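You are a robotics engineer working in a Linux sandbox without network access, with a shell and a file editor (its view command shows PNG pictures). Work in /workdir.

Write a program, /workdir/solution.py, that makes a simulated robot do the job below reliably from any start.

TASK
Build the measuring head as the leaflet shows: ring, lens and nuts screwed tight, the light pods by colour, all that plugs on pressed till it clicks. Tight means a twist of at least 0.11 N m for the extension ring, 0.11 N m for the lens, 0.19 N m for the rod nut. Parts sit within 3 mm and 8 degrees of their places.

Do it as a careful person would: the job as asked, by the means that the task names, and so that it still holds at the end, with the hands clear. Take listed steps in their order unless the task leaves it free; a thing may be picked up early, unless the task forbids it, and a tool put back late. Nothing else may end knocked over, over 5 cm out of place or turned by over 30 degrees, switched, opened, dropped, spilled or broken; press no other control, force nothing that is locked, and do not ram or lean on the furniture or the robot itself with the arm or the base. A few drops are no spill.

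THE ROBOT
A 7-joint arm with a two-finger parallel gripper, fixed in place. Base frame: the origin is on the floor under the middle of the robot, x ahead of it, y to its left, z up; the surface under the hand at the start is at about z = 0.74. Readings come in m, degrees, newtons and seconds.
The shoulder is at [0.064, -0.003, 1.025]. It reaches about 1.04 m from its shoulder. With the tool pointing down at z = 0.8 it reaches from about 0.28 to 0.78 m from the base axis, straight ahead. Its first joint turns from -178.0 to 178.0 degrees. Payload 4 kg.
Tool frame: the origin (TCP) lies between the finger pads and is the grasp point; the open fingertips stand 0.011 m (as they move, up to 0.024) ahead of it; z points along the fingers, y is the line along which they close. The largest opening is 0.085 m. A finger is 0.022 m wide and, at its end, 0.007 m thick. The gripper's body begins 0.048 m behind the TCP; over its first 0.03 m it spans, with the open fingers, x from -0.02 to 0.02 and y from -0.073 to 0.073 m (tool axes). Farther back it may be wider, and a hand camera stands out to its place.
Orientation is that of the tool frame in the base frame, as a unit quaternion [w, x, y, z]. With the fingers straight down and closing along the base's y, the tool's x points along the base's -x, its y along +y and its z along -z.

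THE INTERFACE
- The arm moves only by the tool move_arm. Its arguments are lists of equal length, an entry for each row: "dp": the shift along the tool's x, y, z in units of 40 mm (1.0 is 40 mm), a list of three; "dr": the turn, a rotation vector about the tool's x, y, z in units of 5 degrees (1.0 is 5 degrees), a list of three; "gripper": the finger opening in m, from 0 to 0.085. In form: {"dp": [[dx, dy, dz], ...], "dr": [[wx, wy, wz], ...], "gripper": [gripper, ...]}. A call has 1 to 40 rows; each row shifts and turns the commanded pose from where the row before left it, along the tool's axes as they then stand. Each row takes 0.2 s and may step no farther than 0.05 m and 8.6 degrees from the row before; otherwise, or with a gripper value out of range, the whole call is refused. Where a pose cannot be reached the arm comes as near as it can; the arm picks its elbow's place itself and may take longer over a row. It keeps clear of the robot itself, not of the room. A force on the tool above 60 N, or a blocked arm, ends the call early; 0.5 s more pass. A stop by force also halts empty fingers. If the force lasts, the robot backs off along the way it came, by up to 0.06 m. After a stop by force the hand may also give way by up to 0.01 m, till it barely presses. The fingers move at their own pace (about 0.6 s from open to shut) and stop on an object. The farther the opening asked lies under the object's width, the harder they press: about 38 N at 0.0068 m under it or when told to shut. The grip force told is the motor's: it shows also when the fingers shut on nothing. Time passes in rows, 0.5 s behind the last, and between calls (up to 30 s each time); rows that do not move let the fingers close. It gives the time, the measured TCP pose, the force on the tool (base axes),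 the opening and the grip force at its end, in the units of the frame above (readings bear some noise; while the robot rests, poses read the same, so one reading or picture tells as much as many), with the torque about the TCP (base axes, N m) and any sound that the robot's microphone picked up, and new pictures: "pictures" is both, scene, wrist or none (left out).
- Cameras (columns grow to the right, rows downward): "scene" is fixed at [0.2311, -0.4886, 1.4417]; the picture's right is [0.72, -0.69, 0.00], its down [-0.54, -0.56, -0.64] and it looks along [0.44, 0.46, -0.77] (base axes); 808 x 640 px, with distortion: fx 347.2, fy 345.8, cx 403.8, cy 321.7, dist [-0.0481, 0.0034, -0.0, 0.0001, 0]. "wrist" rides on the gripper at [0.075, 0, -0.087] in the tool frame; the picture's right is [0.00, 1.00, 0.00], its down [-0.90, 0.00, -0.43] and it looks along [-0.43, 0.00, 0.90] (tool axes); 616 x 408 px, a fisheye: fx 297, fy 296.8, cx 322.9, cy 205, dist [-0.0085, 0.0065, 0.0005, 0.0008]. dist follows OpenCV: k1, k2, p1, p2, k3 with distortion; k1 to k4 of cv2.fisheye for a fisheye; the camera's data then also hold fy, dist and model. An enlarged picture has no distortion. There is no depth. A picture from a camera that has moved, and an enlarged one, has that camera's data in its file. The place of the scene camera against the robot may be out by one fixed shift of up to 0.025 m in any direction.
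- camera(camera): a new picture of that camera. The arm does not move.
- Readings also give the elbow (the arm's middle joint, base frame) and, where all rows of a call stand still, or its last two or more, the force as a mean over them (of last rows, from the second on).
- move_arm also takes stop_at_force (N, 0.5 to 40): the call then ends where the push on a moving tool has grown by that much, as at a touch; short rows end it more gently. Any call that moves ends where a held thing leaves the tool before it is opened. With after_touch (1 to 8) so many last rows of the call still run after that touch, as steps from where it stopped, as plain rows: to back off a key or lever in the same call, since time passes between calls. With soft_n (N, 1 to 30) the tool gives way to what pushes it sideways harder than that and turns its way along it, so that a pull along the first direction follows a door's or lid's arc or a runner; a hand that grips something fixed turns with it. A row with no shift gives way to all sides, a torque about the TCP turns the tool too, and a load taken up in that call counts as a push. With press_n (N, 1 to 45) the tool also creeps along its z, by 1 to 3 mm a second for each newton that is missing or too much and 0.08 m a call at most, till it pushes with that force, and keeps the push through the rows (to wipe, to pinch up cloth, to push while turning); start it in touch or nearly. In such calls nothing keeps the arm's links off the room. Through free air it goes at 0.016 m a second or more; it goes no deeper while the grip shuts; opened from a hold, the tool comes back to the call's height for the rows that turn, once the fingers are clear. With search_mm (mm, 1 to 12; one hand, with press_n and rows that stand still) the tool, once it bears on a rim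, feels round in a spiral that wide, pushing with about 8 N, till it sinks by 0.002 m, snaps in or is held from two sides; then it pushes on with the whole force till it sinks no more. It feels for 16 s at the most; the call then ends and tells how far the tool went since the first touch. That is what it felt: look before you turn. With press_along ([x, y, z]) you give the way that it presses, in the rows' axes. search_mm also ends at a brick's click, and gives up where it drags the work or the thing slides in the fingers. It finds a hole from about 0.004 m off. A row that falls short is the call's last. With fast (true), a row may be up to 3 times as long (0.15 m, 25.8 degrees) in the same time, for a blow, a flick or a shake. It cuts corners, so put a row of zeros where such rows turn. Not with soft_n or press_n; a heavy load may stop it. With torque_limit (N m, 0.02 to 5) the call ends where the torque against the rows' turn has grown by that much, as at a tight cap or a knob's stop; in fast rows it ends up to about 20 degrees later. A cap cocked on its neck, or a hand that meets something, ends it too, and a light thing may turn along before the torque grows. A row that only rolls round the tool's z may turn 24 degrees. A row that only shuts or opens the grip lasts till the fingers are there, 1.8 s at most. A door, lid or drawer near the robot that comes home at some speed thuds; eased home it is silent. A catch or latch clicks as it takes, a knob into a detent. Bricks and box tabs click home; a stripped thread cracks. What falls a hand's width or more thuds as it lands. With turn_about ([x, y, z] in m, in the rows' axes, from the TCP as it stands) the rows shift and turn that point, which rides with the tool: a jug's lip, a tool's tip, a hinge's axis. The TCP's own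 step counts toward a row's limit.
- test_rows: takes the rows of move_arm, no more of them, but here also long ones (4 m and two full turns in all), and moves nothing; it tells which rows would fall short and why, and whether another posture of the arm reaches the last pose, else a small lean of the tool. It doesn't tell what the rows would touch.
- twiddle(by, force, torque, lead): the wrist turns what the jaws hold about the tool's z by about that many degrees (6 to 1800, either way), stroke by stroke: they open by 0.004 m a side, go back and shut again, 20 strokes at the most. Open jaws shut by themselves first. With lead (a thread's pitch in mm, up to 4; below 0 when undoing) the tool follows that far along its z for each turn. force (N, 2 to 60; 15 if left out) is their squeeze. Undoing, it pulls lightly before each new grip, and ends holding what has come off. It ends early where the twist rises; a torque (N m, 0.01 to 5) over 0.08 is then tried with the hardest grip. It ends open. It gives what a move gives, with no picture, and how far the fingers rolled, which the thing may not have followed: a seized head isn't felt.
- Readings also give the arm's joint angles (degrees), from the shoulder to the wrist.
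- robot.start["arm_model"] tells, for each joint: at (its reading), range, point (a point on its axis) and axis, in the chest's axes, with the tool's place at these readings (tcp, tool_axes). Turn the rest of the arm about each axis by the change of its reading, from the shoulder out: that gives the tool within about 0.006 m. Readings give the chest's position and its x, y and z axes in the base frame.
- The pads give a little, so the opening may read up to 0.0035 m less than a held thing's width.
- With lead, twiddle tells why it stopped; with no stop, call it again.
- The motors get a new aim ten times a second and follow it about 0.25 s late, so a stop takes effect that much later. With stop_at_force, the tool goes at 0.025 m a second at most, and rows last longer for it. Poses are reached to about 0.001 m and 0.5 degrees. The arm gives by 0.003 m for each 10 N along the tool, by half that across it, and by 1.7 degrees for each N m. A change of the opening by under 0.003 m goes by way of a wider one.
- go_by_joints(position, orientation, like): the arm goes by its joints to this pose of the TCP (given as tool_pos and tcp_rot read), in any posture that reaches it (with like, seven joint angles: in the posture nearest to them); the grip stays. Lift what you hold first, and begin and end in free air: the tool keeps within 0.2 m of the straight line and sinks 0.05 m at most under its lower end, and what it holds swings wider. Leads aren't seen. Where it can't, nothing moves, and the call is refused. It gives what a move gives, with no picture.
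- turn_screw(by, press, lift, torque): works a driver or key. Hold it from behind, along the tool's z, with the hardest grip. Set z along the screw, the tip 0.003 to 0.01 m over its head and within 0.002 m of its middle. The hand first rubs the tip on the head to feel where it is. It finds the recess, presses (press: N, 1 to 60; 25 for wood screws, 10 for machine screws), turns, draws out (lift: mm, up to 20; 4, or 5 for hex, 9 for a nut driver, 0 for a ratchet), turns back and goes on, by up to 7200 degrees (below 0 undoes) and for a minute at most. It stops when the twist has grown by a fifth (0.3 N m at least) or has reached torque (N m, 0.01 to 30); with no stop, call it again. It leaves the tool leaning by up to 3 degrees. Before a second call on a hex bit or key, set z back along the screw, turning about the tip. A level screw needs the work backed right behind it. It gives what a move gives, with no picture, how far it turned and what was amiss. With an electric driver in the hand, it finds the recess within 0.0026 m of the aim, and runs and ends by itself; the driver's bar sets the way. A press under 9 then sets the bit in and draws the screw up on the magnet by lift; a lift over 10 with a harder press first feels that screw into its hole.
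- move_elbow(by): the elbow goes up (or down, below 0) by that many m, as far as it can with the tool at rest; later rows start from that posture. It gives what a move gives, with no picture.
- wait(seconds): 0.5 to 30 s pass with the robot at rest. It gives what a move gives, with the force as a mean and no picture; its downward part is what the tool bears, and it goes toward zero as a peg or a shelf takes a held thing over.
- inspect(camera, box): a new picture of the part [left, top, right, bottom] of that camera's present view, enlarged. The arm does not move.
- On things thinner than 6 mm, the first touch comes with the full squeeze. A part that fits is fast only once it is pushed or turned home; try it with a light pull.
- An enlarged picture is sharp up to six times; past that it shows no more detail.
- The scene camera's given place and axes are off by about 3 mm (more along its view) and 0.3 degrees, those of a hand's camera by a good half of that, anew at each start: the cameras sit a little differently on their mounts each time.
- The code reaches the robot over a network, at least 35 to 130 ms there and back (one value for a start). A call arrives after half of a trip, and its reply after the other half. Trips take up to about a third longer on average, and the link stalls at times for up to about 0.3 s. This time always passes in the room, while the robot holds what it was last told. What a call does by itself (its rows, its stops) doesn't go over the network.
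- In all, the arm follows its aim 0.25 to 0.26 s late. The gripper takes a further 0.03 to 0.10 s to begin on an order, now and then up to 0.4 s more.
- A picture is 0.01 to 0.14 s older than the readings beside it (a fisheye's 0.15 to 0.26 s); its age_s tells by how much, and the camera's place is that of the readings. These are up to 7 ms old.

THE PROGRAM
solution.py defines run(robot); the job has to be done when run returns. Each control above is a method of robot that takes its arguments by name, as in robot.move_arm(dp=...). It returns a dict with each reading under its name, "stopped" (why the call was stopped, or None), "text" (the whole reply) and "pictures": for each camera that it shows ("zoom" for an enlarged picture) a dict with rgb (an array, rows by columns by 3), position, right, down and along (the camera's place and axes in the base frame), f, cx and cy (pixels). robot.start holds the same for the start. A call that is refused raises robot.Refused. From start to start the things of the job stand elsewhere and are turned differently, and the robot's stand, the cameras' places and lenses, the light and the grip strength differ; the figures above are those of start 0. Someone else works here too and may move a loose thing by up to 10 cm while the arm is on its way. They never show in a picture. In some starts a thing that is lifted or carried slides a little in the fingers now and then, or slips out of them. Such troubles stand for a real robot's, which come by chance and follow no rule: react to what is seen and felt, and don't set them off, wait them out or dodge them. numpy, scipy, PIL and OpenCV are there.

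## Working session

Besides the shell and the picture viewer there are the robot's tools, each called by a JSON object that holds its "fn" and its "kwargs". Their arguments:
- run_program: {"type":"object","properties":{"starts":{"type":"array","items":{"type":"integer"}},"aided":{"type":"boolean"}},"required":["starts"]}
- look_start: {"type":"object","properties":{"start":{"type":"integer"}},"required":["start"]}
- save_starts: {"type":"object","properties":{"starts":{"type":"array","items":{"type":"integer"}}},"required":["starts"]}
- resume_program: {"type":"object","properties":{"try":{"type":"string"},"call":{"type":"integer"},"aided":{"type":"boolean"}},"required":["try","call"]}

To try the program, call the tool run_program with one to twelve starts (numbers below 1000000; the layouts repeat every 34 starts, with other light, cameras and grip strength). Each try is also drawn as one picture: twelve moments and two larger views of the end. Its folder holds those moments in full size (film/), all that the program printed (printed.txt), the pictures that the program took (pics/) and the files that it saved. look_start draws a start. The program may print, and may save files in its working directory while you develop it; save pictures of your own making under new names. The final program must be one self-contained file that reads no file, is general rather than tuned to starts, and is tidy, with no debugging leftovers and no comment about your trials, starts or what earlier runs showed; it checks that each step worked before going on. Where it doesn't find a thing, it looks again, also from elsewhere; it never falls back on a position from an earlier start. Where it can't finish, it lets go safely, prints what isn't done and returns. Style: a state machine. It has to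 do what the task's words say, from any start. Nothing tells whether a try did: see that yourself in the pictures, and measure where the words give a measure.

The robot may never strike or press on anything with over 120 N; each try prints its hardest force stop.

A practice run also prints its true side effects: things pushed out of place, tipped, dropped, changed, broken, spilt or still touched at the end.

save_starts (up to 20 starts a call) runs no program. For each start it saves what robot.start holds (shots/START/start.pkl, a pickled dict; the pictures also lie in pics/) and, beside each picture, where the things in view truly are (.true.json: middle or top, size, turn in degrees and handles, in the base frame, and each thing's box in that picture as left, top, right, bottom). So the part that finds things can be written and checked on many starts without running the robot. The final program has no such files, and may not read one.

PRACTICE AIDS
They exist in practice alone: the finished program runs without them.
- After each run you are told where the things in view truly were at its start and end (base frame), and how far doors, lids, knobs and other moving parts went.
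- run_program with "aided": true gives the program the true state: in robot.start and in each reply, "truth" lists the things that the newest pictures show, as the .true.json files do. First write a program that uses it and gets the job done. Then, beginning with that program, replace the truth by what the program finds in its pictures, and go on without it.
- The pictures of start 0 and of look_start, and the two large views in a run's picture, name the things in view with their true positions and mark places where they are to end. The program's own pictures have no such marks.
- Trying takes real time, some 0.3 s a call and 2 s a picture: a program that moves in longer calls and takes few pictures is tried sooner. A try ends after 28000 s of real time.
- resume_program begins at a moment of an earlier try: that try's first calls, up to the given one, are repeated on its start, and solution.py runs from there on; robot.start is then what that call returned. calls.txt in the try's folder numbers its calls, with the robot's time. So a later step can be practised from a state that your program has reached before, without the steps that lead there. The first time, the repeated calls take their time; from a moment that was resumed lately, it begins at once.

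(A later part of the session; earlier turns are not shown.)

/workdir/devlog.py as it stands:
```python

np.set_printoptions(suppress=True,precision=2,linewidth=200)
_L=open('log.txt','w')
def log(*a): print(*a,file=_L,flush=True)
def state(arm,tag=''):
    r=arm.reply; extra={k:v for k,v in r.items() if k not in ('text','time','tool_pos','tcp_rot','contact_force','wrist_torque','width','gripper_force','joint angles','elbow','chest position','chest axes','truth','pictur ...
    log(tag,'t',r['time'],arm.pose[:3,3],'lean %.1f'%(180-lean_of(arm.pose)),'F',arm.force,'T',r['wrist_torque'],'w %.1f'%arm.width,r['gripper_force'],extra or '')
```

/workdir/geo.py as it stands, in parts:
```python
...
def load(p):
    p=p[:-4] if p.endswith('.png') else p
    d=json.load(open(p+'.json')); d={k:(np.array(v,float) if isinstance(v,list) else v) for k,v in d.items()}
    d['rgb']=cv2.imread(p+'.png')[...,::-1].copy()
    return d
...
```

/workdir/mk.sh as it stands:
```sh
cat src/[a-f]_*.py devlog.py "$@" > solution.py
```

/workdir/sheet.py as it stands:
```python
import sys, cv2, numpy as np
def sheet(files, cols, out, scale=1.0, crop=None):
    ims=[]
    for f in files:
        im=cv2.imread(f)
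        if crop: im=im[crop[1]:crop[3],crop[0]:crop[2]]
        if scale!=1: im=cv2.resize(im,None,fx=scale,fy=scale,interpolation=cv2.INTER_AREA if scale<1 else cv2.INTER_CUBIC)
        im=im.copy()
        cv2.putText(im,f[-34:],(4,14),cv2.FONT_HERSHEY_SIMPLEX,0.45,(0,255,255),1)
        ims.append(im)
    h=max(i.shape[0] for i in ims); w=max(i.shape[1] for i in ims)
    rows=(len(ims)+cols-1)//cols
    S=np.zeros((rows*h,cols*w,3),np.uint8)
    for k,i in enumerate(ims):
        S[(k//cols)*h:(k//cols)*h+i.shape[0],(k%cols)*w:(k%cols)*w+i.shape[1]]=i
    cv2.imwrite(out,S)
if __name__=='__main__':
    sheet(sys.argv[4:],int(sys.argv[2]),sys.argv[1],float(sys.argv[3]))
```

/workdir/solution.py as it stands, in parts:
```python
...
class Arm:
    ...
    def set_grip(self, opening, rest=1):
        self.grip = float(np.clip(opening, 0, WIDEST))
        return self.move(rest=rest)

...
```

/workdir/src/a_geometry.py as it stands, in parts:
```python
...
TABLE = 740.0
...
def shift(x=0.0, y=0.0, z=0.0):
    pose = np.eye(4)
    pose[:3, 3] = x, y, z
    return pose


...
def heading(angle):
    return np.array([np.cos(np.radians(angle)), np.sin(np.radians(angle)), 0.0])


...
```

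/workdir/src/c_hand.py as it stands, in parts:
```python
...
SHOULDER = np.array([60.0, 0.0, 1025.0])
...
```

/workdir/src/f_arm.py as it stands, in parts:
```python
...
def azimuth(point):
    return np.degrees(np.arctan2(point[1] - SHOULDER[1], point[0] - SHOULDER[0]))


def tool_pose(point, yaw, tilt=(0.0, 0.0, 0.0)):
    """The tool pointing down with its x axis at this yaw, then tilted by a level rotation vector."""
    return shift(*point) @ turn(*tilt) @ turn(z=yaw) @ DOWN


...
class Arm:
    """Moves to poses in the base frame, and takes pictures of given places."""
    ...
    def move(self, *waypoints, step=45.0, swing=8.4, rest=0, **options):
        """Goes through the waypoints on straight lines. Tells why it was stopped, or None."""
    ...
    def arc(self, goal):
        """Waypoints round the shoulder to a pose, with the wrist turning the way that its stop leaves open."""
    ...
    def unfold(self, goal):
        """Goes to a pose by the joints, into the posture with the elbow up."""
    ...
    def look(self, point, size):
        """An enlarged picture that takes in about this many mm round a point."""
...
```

```bash
cd /workdir; d=$(ls -d runs/*|tail -1); echo $d; grep -v '^near\|^lifted' $d/log.txt | sed "s/'mean force'/mf/;s/'stops so far.*N'//" | cut -c1-200; tail -1 $d/calls.txt | cut -c1-200;  python sheet.py v/a.png 6 0.42 $(ls $d/pics/*zoom.png | tail -24)
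```

```text
runs/018_start2
[[   0.19   -0.98    0.09  669.29]
 [  -0.89   -0.21   -0.41 -526.95]
 [   0.42    0.     -0.91  763.95]
 [   0.      0.      0.      1.  ]]
view t 506.1 [ 657.9 -486.6  866.5] lean 24.9 F [-0.7  0.4  0.4] T [0.01, 0.0, 0.01] w 76.5 0.1 {mf: [0.27, -0.25, -0.42], }
bridge [ 671.1 -535.   740. ] 101.78740610264123 0.9054779806659506
at t 523.8 [ 670.1 -527.1  763.5] lean 25.0 F [-0.2  0.3  1. ] T [0.03, 0.0, -0.02] w 76.5 0.1 {mf: [0.26, 0.19, 0.31], }
[-28.3, 75.5, 26.2, 32.7, -9.0, 55.7, -42.9]
shut t 526.2 [ 670.1 -526.9  763.6] lean 24.9 F [-0.9  0.6  0.3] T [-0.13, -0.07, -0.03] w 58.1 37.8 {mf: [-0.31, 0.15, 0.36], }
held [-2.55  0.6  24.83]
  inhand6 [-2.78  0.01 25.01] [-0.18 -0.37  0.02] 0.9107505070993914
  inhand6 [-2.81 -0.04 25.03] [-0.15  0.06 -0.01] 0.8904665314401623
above t 536.5 [ 489.8 -208.5  875.1] lean 25.2 F [ 0.9 -0.1 -2.6] T [-0.02, 0.04, -0.01] w 58.1 37.2 {mf: [0.22, -0.02, -3.11], }
[-55.6, 47.5, -31.6, 80.3, 1.2, 70.0, 120.0]
  inhand6 [-2.82 -0.17 25.02] [0.05 0.07 0.01] 0.8924949290060852
err [0.15 0.26 0.25] [-0.27  0.04  0.17]
press4 over seat 14.5 t 545.0 [ 490.2 -205.9  860.4] lean 25.1 F [-0.5 -0.1 -2.9] T [-0.05, -0.04, 0.0] w 58.1 37.7 {mf: [-0.02, -0.36, -2.58], }
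press4 over seat 7.6 t 546.4 [ 490.1 -206.4  853.5] lean 25.1 F [ 1.   0.4 -3.6] T [-0.04, 0.03, 0.0] w 58.1 37.8 {mf: [0.18, -0.02, -2.6], }
press8 over seat -0.3 t 547.8 [ 490.4 -206.3  845.6] lean 25.2 F [-1.9  0.7  7.7] T [0.03, 0.07, 0.04] w 58.1 37.4 {mf: [-0.84, -0.02, 1.48], }
press8 over seat -0.3 t 549.1 [ 490.1 -206.3  845.6] lean 25.2 F [-0.4  1.9  5.7] T [0.0, -0.01, -0.03] w 58.1 36.9 {mf: [-0.85, 0.77, 6.05], }
  inhand6 [-2.88 -0.15 25.07] [ 0.09 -0.37  0.01] 0.8947368421052632
  truth [([0.49, -0.198, 0.83], -90.0, 1, [0.821, 0.84])]
locate [ 401. -269.  740.] [ 400.55 -269.23  740.  ] -114.99999999999997 0.7678571428571429
at t 562.9 [ 400.8 -269.8  767.1] lean 0.3 F [-0.3  0.1 -0.4] T [0.02, -0.03, 0.03] w 44.3 0.1 {mf: [0.06, 0.32, 0.19], }
shut t 565.0 [ 400.3 -269.6  767.6] lean 0.3 F [-0.5 -1.   0.6] T [-0.02, 0.01, 0.01] w 25.1 37.6 {mf: [0.33, 0.17, 0.1], }
held0 [ 0.28 -0.53 27.6 ] [  0.37  -0.08 104.9 ]
  inhand [-0.06 -0.02 27.6 ] [-0. -0.  0.] 0.6630434782608695
  inhand [-0.06 -0.03 27.6 ] [ 0.  0. -0.] 0.7391304347826086
  inhand [-0.06 -0.02 27.6 ] [ 0.  0. -0.] 0.8152173913043478
press5 over seat 6.9 t 579.3 [ 497.5 -116.2  866.5] lean 0.3 F [-1.1  1.4  5.6] T [0.03, 0.04, -0.01] w 25.1 37.7 {mf: [-1.26, 0.52, 2.83], }
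press5 over seat 6.9 t 580.7 [ 497.5 -116.2  866.5] lean 0.2 F [-1.3  0.7  3.4] T [-0.02, 0.0, -0.06] w 25.1 38.2 {mf: [-1.41, 0.31, 4.63], }
twiddle t 643.6 [ 497.5 -116.3  863.5] lean 0.6 F [-0.1 -0.7  0.1] T [-0.02, -0.01, 0.02] w 38.4 0.0 {mf: [0.31, -0.01, -0.08], , 'fingers rolled': 950.0, 'strokes': 6}
  truth [([0.498, -0.116, 0.844], 25.0, 0, [0.836, 0.851]), ([0.519, -0.393, 0.747], -28.0, 0, [0.74, 0.755])]
twiddle t 715.2 [ 498.  -116.2  861.2] lean 0.7 F [-0.3 -1.  -0.2] T [0.01, -0.02, -0.01] w 38.4 0.0 {mf: [-0.2, -0.03, 0.11], , 'fingers rolled': 900.0, 'strokes': 6}
  truth [([0.498, -0.116, 0.841], -155.0, 0, [0.833, 0.848]), ([0.519, -0.393, 0.747], -28.0, 0, [0.74, 0.755])]
twiddle t 753.8 [ 497.8 -115.9  860.2] lean 0.6 F [ 0.8 -0.3  0.5] T [-0.01, -0.02, -0.04] w 38.4 0.0 {'stopped': 'the twist at the wrist rose to the torque asked for', mf: [-0.01, -0.15, 0.17], , 'fi
  truth [([0.498, -0.116, 0.839], -131.0, 0, [0.832, 0.847]), ([0.519, -0.393, 0.747], -28.0, 0, [0.74, 0.755])]
  truth [([0.498, -0.116, 0.839], -131.0, 0, [0.832, 0.847]), ([0.519, -0.393, 0.747], -28.0, 0, [0.74, 0.755])]
locate [ 519. -393.  740.] [ 518.23 -392.52  740.  ] -28.0 0.7946428571428571
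at t 766.3 [ 518.7 -392.7  767.3] lean 0.2 F [-0.7  0.4 -0.3] T [-0.02, 0.04, 0.01] w 44.2 0.0 {mf: [-0.17, 0.43, -0.22], }
shut t 768.2 [ 518.7 -392.7  767.3] lean 0.2 F [ 0.2 -0.1 -0.6] T [0.0, 0.03, -0.02] w 25.1 37.4 {mf: [0.2, 0.05, -0.09], }
held0 [-0.45  0.1  27.3 ] [  0.14   0.08 -11.99]
  inhand [-0.18 -0.14 27.3 ] [-0.  0. -0.] 0.7741935483870968
  inhand [-0.18 -0.14 27.3 ] [-0. -0.  0.] 0.7391304347826086
  inhand [-0.2  -0.16 27.3 ] [ 0.  0. -0.] 0.8064516129032258
press5 over seat 7.1 t 777.8 [ 497.5 -280.1  866.4] lean 0.0 F [-1.8  0.9  5.2] T [0.04, 0.09, -0.02] w 25.1 38.3 {mf: [-0.65, 0.34, 3.09], }
press5 over seat 7.1 t 779.2 [ 497.5 -280.1  866.4] lean 0.1 F [-0.3  1.7  6.1] T [0.09, 0.03, -0.03] w 25.1 37.7 {mf: [-1.46, 0.73, 4.99], }
twiddle t 842.0 [ 497.7 -280.   863.9] lean 0.4 F [0.1 0.3 0.9] T [-0.01, 0.01, 0.01] w 38.5 0.1 {mf: [0.09, -0.36, -0.1], , 'fingers rolled': 950.0, 'strokes': 6}
  truth [([0.498, -0.116, 0.839], -131.0, 0, [0.832, 0.847]), ([0.498, -0.28, 0.844], 146.0, 0, [0.836, 0.851])]
twiddle t 914.0 [ 497.7 -280.4  860.9] lean 0.8 F [-0.7  0.2  0.2] T [-0.02, 0.0, 0.02] w 38.5 0.1 {mf: [-0.18, -0.06, -0.12], , 'fingers rolled': 900.0, 'strokes': 6}
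  truth [([0.498, -0.116, 0.839], -131.0, 0, [0.832, 0.847]), ([0.498, -0.28, 0.841], -35.0, 0, [0.833, 0.848])]
twiddle t 952.3 [ 497.4 -280.1  860.6] lean 1.0 F [-0.5 -0.2 -0.1] T [0.04, 0.04, 0.02] w 38.5 0.1 {'stopped': 'the twist at the wrist rose to the torque asked for', mf: [-0.11, 0.08, 0.17], , 'finger
  truth [([0.498, -0.116, 0.839], -131.0, 0, [0.832, 0.847]), ([0.498, -0.28, 0.839], -12.0, 0, [0.832, 0.847])]
  truth [([0.498, -0.116, 0.839], -131.0, 0, [0.832, 0.847]), ([0.498, -0.28, 0.839], -12.0, 0, [0.832, 0.847])]
locate [ 355. -473.  740.] [ 354.37 -473.1   740.  ] 109.0 0.7884615384615384
at t 965.2 [ 354.  -472.8  767.4] lean 0.1 F [ 0.2 -0.9 -0.7] T [0.02, 0.02, -0.03] w 36.3 0.0 {mf: [-0.03, 0.06, 0.04], }
shut t 967.4 [ 354.  -472.9  767.4] lean 0.1 F [0.7 0.  0. ] T [0.01, 0.0, -0.04] w 17.9 38.2 {mf: [-0.09, 0.14, 0.24], }
held0 [ 0.34 -0.12 27.4 ] [   0.13   -0.09 -158.69]
  inhand [ 0.33  0.06 27.4 ] [ 0. -0. -0.] 0.725925925925926
  inhand [ 0.23  0.04 27.4 ] [0. 0. 0.] 0.7925925925925926
  inhand [ 0.28  0.03 27.4 ] [ 0.  0. -0.] 0.5955882352941176
press3 over seat 4.6 t 976.4 [ 472.5 -164.7  864. ] lean 0.3 F [-0.2  0.4  0. ] T [-0.03, 0.0, 0.0] w 17.9 38.0 {mf: [-0.16, -0.26, -0.22], }
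press3 over seat 0.6 t 977.8 [ 472.7 -164.9  860. ] lean 0.3 F [-0.3  0.9  2.1] T [0.01, 0.02, 0.0] w 17.9 37.8 {mf: [-0.3, -0.09, 0.84], }
press8 over seat -0.3 t 979.2 [ 472.3 -165.2  859.1] lean 0.3 F [-1.9  0.7  8. ] T [0.07, 0.06, 0.0] w 17.9 37.1 {mf: [-1.83, 0.09, 6.59], 'heard': 'snap', }
press15 over seat -0.3 t 980.6 [ 472.3 -165.2  859.1] lean 0.3 F [-4.7  1.8 17.2] T [0.08, 0.09, 0.04] w 17.9 37.7 {mf: [-3.82, 1.03, 14.51], }
  truth [([0.473, -0.165, 0.84], 159.0, 0, [0.832, 0.847]), ([0.352, -0.36, 0.747], -112.0, 0, [0.74, 0.755]), ([0.498, -0.451, 0.747], 11.0, 0, [0.74, 0.755]), ([0.582, -0.291, 0.747], 28.0, 0, [0.74
locate [ 352. -360.  740.] [ 352.16 -360.36  740.  ] -112.0 0.8076923076923077
at t 993.6 [ 352.  -360.7  767.2] lean 0.3 F [ 0.7  0.8 -0.9] T [0.02, 0.02, -0.04] w 35.7 0.1 {mf: [0.16, 0.03, 0.26], }
shut t 995.6 [ 351.9 -360.7  767.1] lean 0.4 F [-0.3  0.   0.7] T [0.02, 0.0, 0.01] w 17.8 37.5 {mf: [-0.08, 0.36, -0.15], }
held0 [ 0.1  -0.39 27.1 ] [ 0.16  0.4  61.95]
  inhand [-0.79  0.04 27.11] [ 0. -0. -0.] 0.7121212121212122
  inhand [-0.74  0.04 27.11] [-0.  0. -0.] 0.8257575757575758
  inhand [-0.57  0.03 27.11] [-0. -0. -0.] 0.6136363636363636
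press3 over seat 5.1 t 1010.1 [ 473.3 -230.3  864.2] lean 0.1 F [-0.1 -0.5  1.2] T [-0.03, 0.0, 0.03] w 17.8 37.7 {mf: [-0.12, 0.08, 0.3], }
press3 over seat 4.8 t 1011.5 [ 473.1 -230.4  863.9] lean 0.2 F [ 0.1 -2.2  1.8] T [-0.08, -0.01, -0.02] w 17.8 37.7 {mf: [0.36, -1.39, 2.3], }
press8 over seat 0.7 t 1012.9 [ 472.9 -230.7  859.8] lean 0.2 F [ 0.8 -3.4  1. ] T [-0.12, -0.04, 0.01] w 17.8 37.7 {mf: [0.24, -2.27, 4.11], }
press15 over seat -1.0 t 1014.2 [ 473.2 -231.3  858.1] lean 0.3 F [-2.4 -1.  15.9] T [0.03, 0.1, 0.02] w 17.8 38.0 {mf: [-1.4, -1.29, 12.16], 'heard': 'snap', }
  truth [([0.473, -0.165, 0.84], 159.0, 0, [0.832, 0.847]), ([0.473, -0.231, 0.84], -62.0, 0, [0.832, 0.847]), ([0.498, -0.451, 0.747], 11.0, 0, [0.74, 0.755]), ([0.582, -0.291, 0.747], 28.0, 0, [0.74
440 1020.2 s inspect
```

```bash
cd /workdir
for d in runs/01[3-8]*; do echo $d $(stat -c '%y' $d/* | sort | sed -n '1p;$p' | cut -c12-19) $(ls -l --time-style=full-iso $d/pics | awk '{print $7}' | sort | sed -n '2p;$p' | cut -c1-8) $(tail -1 $d/calls.txt); done; stat -c '%y' solution.py; cat runs/018_start2/printed.txt | head
```

```text
runs/013_start2 00:00:00 19:57:16 00:00:00 00:00:00 37 46.4 s camera
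runs/014_start2 00:00:00 20:02:42 00:00:00 00:00:00 78 164.7 s camera
runs/015_start2 00:00:00 20:13:08 00:00:00 00:00:00 239 317.9 s camera
runs/016_start2 00:00:00 21:00:23 00:00:00 00:00:00 237 334.4 s camera
runs/017_start2 00:00:00 22:00:00 00:00:00 00:00:00 282 500.8 s inspect
runs/018_start2 00:00:00 22:34:45 00:00:00 00:00:00 440 1020.2 s inspect
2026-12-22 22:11:54.622869524 +0000
```

View /workdir/v/a.png

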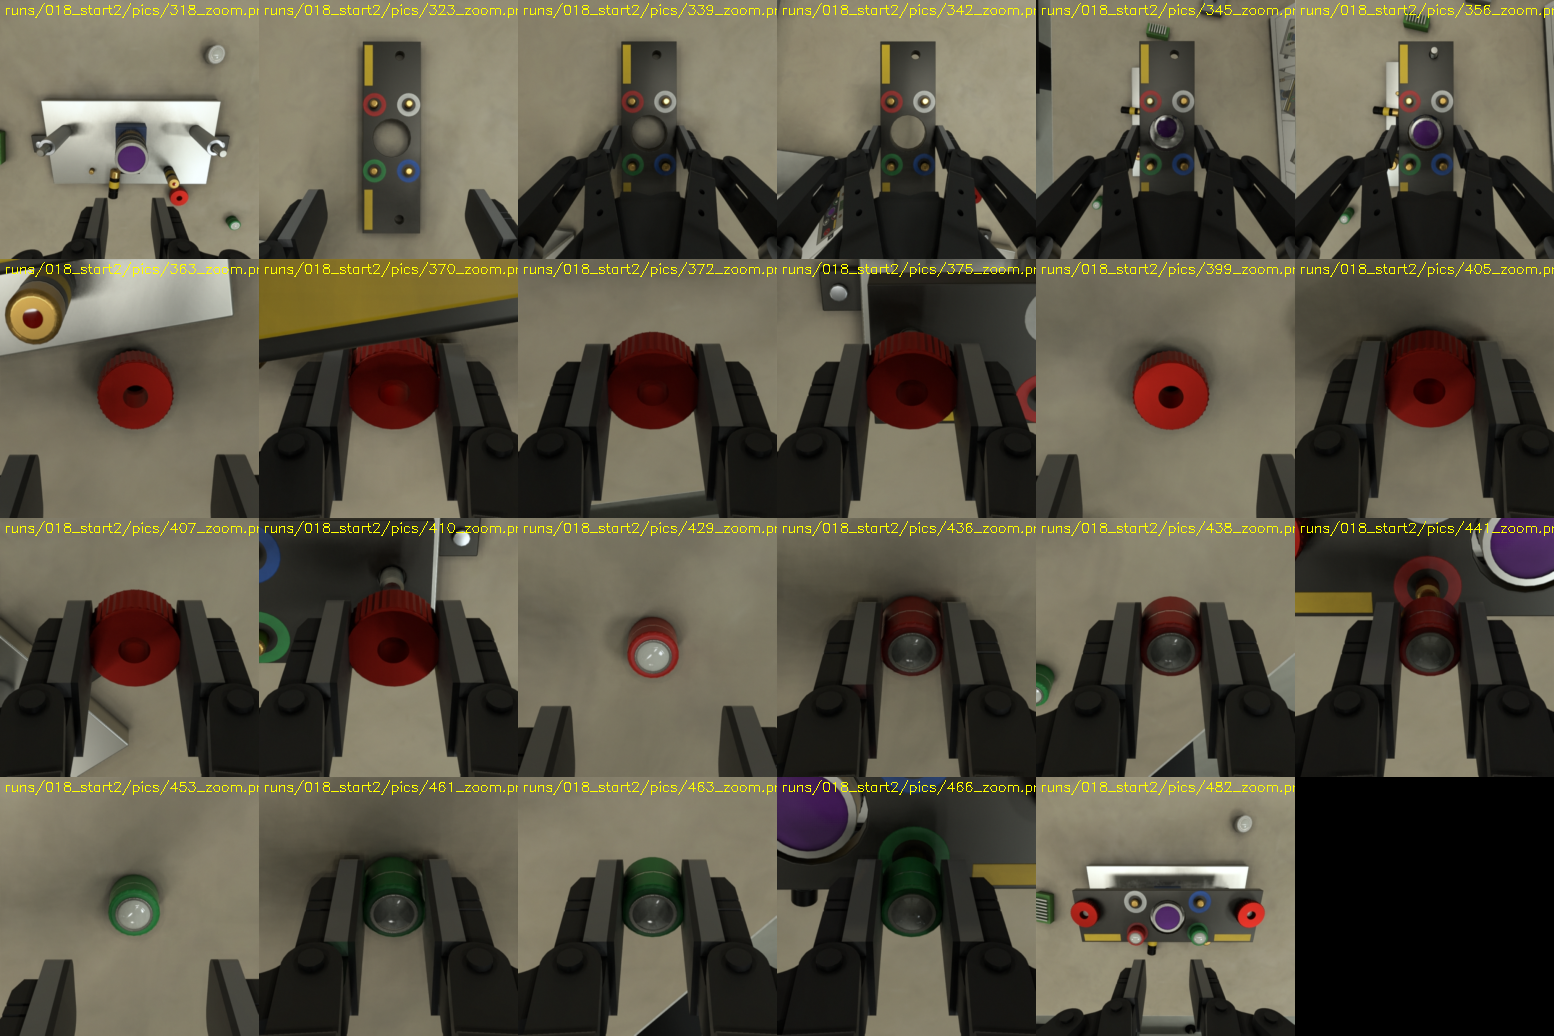

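```bash
cd /workdir
python - <<'E'
import pickle,numpy as np
for s in range(0,34):
    d=pickle.load(open(f'shots/{s}/start.pkl','rb'))
    print(s,d['tool_pos'],d['tcp_rot'],d['joint angles'],d['chest position'],d['width'])
E
```

```text
0 [0.3167, 0.3333, 1.0719] [0.0, 0.0, 1.0, 0.0] [52.5, 15.2, 0.3, 83.8, -0.1, 81.0, 127.9] [-0.0, -0.0, 1.0249] 0.0851
1 [0.1893, 0.419, 1.0231] [0.0, 0.0, 1.0, 0.0] [72.4, 19.0, -0.4, 87.6, 0.1, 73.4, 107.2] [0.0001, 0.0001, 1.0249] 0.0853
2 [0.4003, -0.2264, 1.1004] [0.0, 0.0, 1.0, 0.0] [-14.4, 13.3, 25.5, 82.2, -5.7, 85.8, -140.2] [0.0, 0.0002, 1.0248] 0.0855
3 [0.5265, -0.09, 1.0214] [0.0, 0.0, 1.0, 0.0] [16.8, 27.6, 44.5, 81.7, -19.3, 78.5, -151.8] [-0.0001, -0.0, 1.0248] 0.0852
4 [0.5089, 0.0048, 1.0298] [0.0, 0.001, 1.0, 0.0] [-38.4, 35.1, -68.0, 83.2, 32.4, 83.3, 150.4] [-0.0, -0.0001, 1.0246] 0.0851
5 [0.2525, 0.3844, 1.0659] [0.0, 0.0, 1.0, 0.0] [60.9, 16.7, -3.2, 83.0, 0.9, 80.3, 115.9] [0.0, 0.0, 1.0247] 0.0851
6 [0.1674, 0.4311, 1.088] [0.0, 0.0, 1.0, 0.0] [76.2, 18.2, 0.5, 76.8, -0.2, 85.1, 104.3] [-0.0001, 0.0001, 1.0248] 0.0855
7 [0.2294, 0.298, 1.1144] [0.0, 0.0, 1.0, 0.0] [59.1, 4.0, -1.1, 89.7, 0.1, 86.2, 119.8] [0.0, 0.0001, 1.0248] 0.0851
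8 [0.3207, 0.3296, 1.0786] [0.0, 0.0, 1.0, 0.0] [52.1, 15.0, 0.8, 82.9, -0.2, 82.1, 128.7] [0.0, -0.0001, 1.0247] 0.0854
9 [0.4259, 0.1728, 1.0787] [0.0, 0.0, 1.0, 0.0] [1.4, 15.5, -31.7, 84.8, 8.2, 82.0, 146.7] [0.0, 0.0001, 1.0248] 0.0851
10 [0.2867, 0.3238, 1.0366] [0.0, 0.0, 1.0, 0.0] [54.8, 12.9, 0.0, 93.6, 0.0, 73.5, 125.2] [-0.0001, -0.0001, 1.0249] 0.0851
11 [0.3664, 0.278, 1.0396] [0.0, 0.0, 1.0, 0.0] [36.4, 15.5, -7.5, 89.7, 2.1, 74.9, 135.9] [0.0002, 0.0, 1.0248] 0.0852
12 [0.4175, 0.3401, 1.0768] [0.0, 0.0, 1.0, 0.0] [43.9, 25.3, 0.9, 68.2, -0.4, 86.6, 136.9] [-0.0002, 0.0, 1.0248] 0.0854
13 [0.17, 0.3356, 1.1048] [0.0, 0.0, 1.0, 0.0] [71.6, 5.5, -0.1, 89.9, 0.0, 84.6, 108.4] [0.0001, 0.0, 1.0247] 0.0851
14 [0.3753, -0.0302, 1.1278] [0.0, 0.0, 1.0, 0.0] [104.7, -32.8, 67.6, 92.7, 30.5, 99.5, 144.8] [0.0001, 0.0001, 1.0246] 0.0854
15 [0.4576, 0.047, 1.1128] [0.0, 0.0, 1.0, 0.0] [-41.3, 33.2, -86.4, 79.3, 33.4, 96.9, 140.2] [-0.0, 0.0002, 1.0249] 0.0853
16 [0.393, 0.2388, 1.1289] [0.0, 0.0, 1.0, 0.0] [25.1, 13.8, -14.1, 75.8, 3.3, 90.8, 141.3] [0.0, -0.0001, 1.0249] 0.0852
17 [0.4319, 0.1036, 1.1302] [0.0, 0.0, 1.0, 0.0] [-30.1, 20.1, -66.6, 78.7, 18.5, 92.9, 145.8] [0.0, -0.0001, 1.0247] 0.0852
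18 [0.4698, -0.2731, 1.0474] [0.0, 0.0, 1.0, 0.0] [-14.2, 27.2, 32.7, 74.0, -14.4, 82.8, -134.2] [-0.0, -0.0, 1.0248] 0.0854
19 [0.147, 0.3462, 1.0926] [0.0, 0.0, 1.0, 0.0] [75.6, 6.2, 0.0, 91.3, 0.0, 82.5, 104.4] [-0.0001, -0.0001, 1.0249] 0.0853
20 [0.4202, 0.187, 1.0249] [0.0, 0.0, 1.0, 0.0] [-1.1, 18.8, -38.5, 92.3, 12.1, 73.1, 140.6] [0.0001, -0.0001, 1.0247] 0.0851
21 [0.46, 0.0025, 1.0748] [0.0, 0.0, 1.0, 0.0] [-48.4, 40.1, -93.1, 85.6, 40.3, 95.4, 138.8] [0.0001, -0.0001, 1.0248] 0.0851
22 [0.1448, 0.4364, 1.0534] [0.0, 0.0, 1.0, 0.0] [75.5, 19.0, -4.8, 82.0, 1.6, 79.0, 99.7] [-0.0, -0.0001, 1.0248] 0.0852
23 [0.5002, -0.1198, 1.0264] [0.0, 0.0, 1.0, 0.0] [15.5, 25.3, 47.4, 84.9, -18.8, 78.0, -146.9] [-0.0002, -0.0001, 1.0247] 0.0851
24 [0.2078, 0.4103, 1.0477] [0.0, 0.0, 1.0, 0.0] [68.4, 17.9, -2.3, 84.5, 0.7, 77.6, 109.3] [0.0002, 0.0001, 1.0248] 0.0851
25 [0.4601, -0.0072, 1.1158] [0.001, 0.0, 1.0, 0.0] [126.7, -39.6, 80.0, 82.0, 40.1, 102.5, 140.7] [0.0001, -0.0001, 1.0248] 0.0849
26 [0.4408, 0.1372, 1.0221] [0.0, 0.0, 1.0, 0.0] [-16.2, 21.7, -50.3, 92.7, 17.3, 73.8, 143.1] [-0.0, -0.0001, 1.0249] 0.0851
27 [0.451, 0.0902, 1.1273] [0.0, 0.0, 1.0, 0.0] [-31.9, 25.1, -71.8, 76.6, 23.8, 94.7, 143.9] [-0.0001, -0.0, 1.025] 0.0852
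28 [0.3936, -0.2375, 1.1141] [0.0, 0.0, 1.0, 0.0] [-16.3, 13.4, 25.7, 79.6, -5.8, 88.3, -138.4] [-0.0001, -0.0001, 1.0249] 0.0853
29 [0.0653, 0.3707, 1.094] [0.0, 0.0, 1.0, 0.0] [87.7, 8.0, -1.5, 88.9, 0.2, 83.1, 90.8] [-0.0, 0.0001, 1.025] 0.0854
30 [0.1157, 0.4213, 1.1157] [0.0, 0.0, 1.0, 0.0] [83.3, 15.2, 1.5, 75.8, -0.4, 89.0, 98.1] [0.0, 0.0, 1.025] 0.0854
31 [0.4501, 0.0935, 1.0897] [0.0, 0.0, 1.0, 0.0] [-31.2, 24.4, -68.0, 83.0, 22.6, 87.5, 144.1] [-0.0001, 0.0, 1.0249] 0.0849
32 [0.4604, 0.1187, 1.1224] [0.0, 0.0, 1.0, 0.0] [-20.5, 22.7, -57.6, 74.6, 19.0, 92.7, 145.9] [0.0001, 0.0, 1.025] 0.085
33 [0.4746, 0.2646, 1.0326] [0.0, 0.0, 1.0, 0.0] [20.3, 27.4, -19.9, 74.8, 9.2, 79.3, 140.1] [-0.0, 0.0, 1.0248] 0.0852
```

```bash
cd /workdir && cat > x1.py <<'E'
def run(robot):
    arm=Arm(robot)
    def pose(az,r=520,z=1060): return tool_pose(SHOULDER*[1,1,0]+r*heading(az)+[0,0,z],az+90)
    arm.move(shift(z=1110-arm.pose[2,3])@arm.pose)
    arm.unfold(pose(azimuth(arm.pose[:3,3]),420,1110)); log(arm.reply['joint angles'],arm.reply['time'])
    for az in (84,56,28,0,-28,-56):
        arm.move(*arm.arc(pose(az-4)),rest=2); log(az,arm.reply['joint angles'],arm.reply['time'])
        for r,size in ((400,440),(740,520)):
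            arm.look(SHOULDER*[1,1,0]+r*heading(az)+[0,0,TABLE],size)
E
sh mk.sh x1.py
```

```text
(no output)
```

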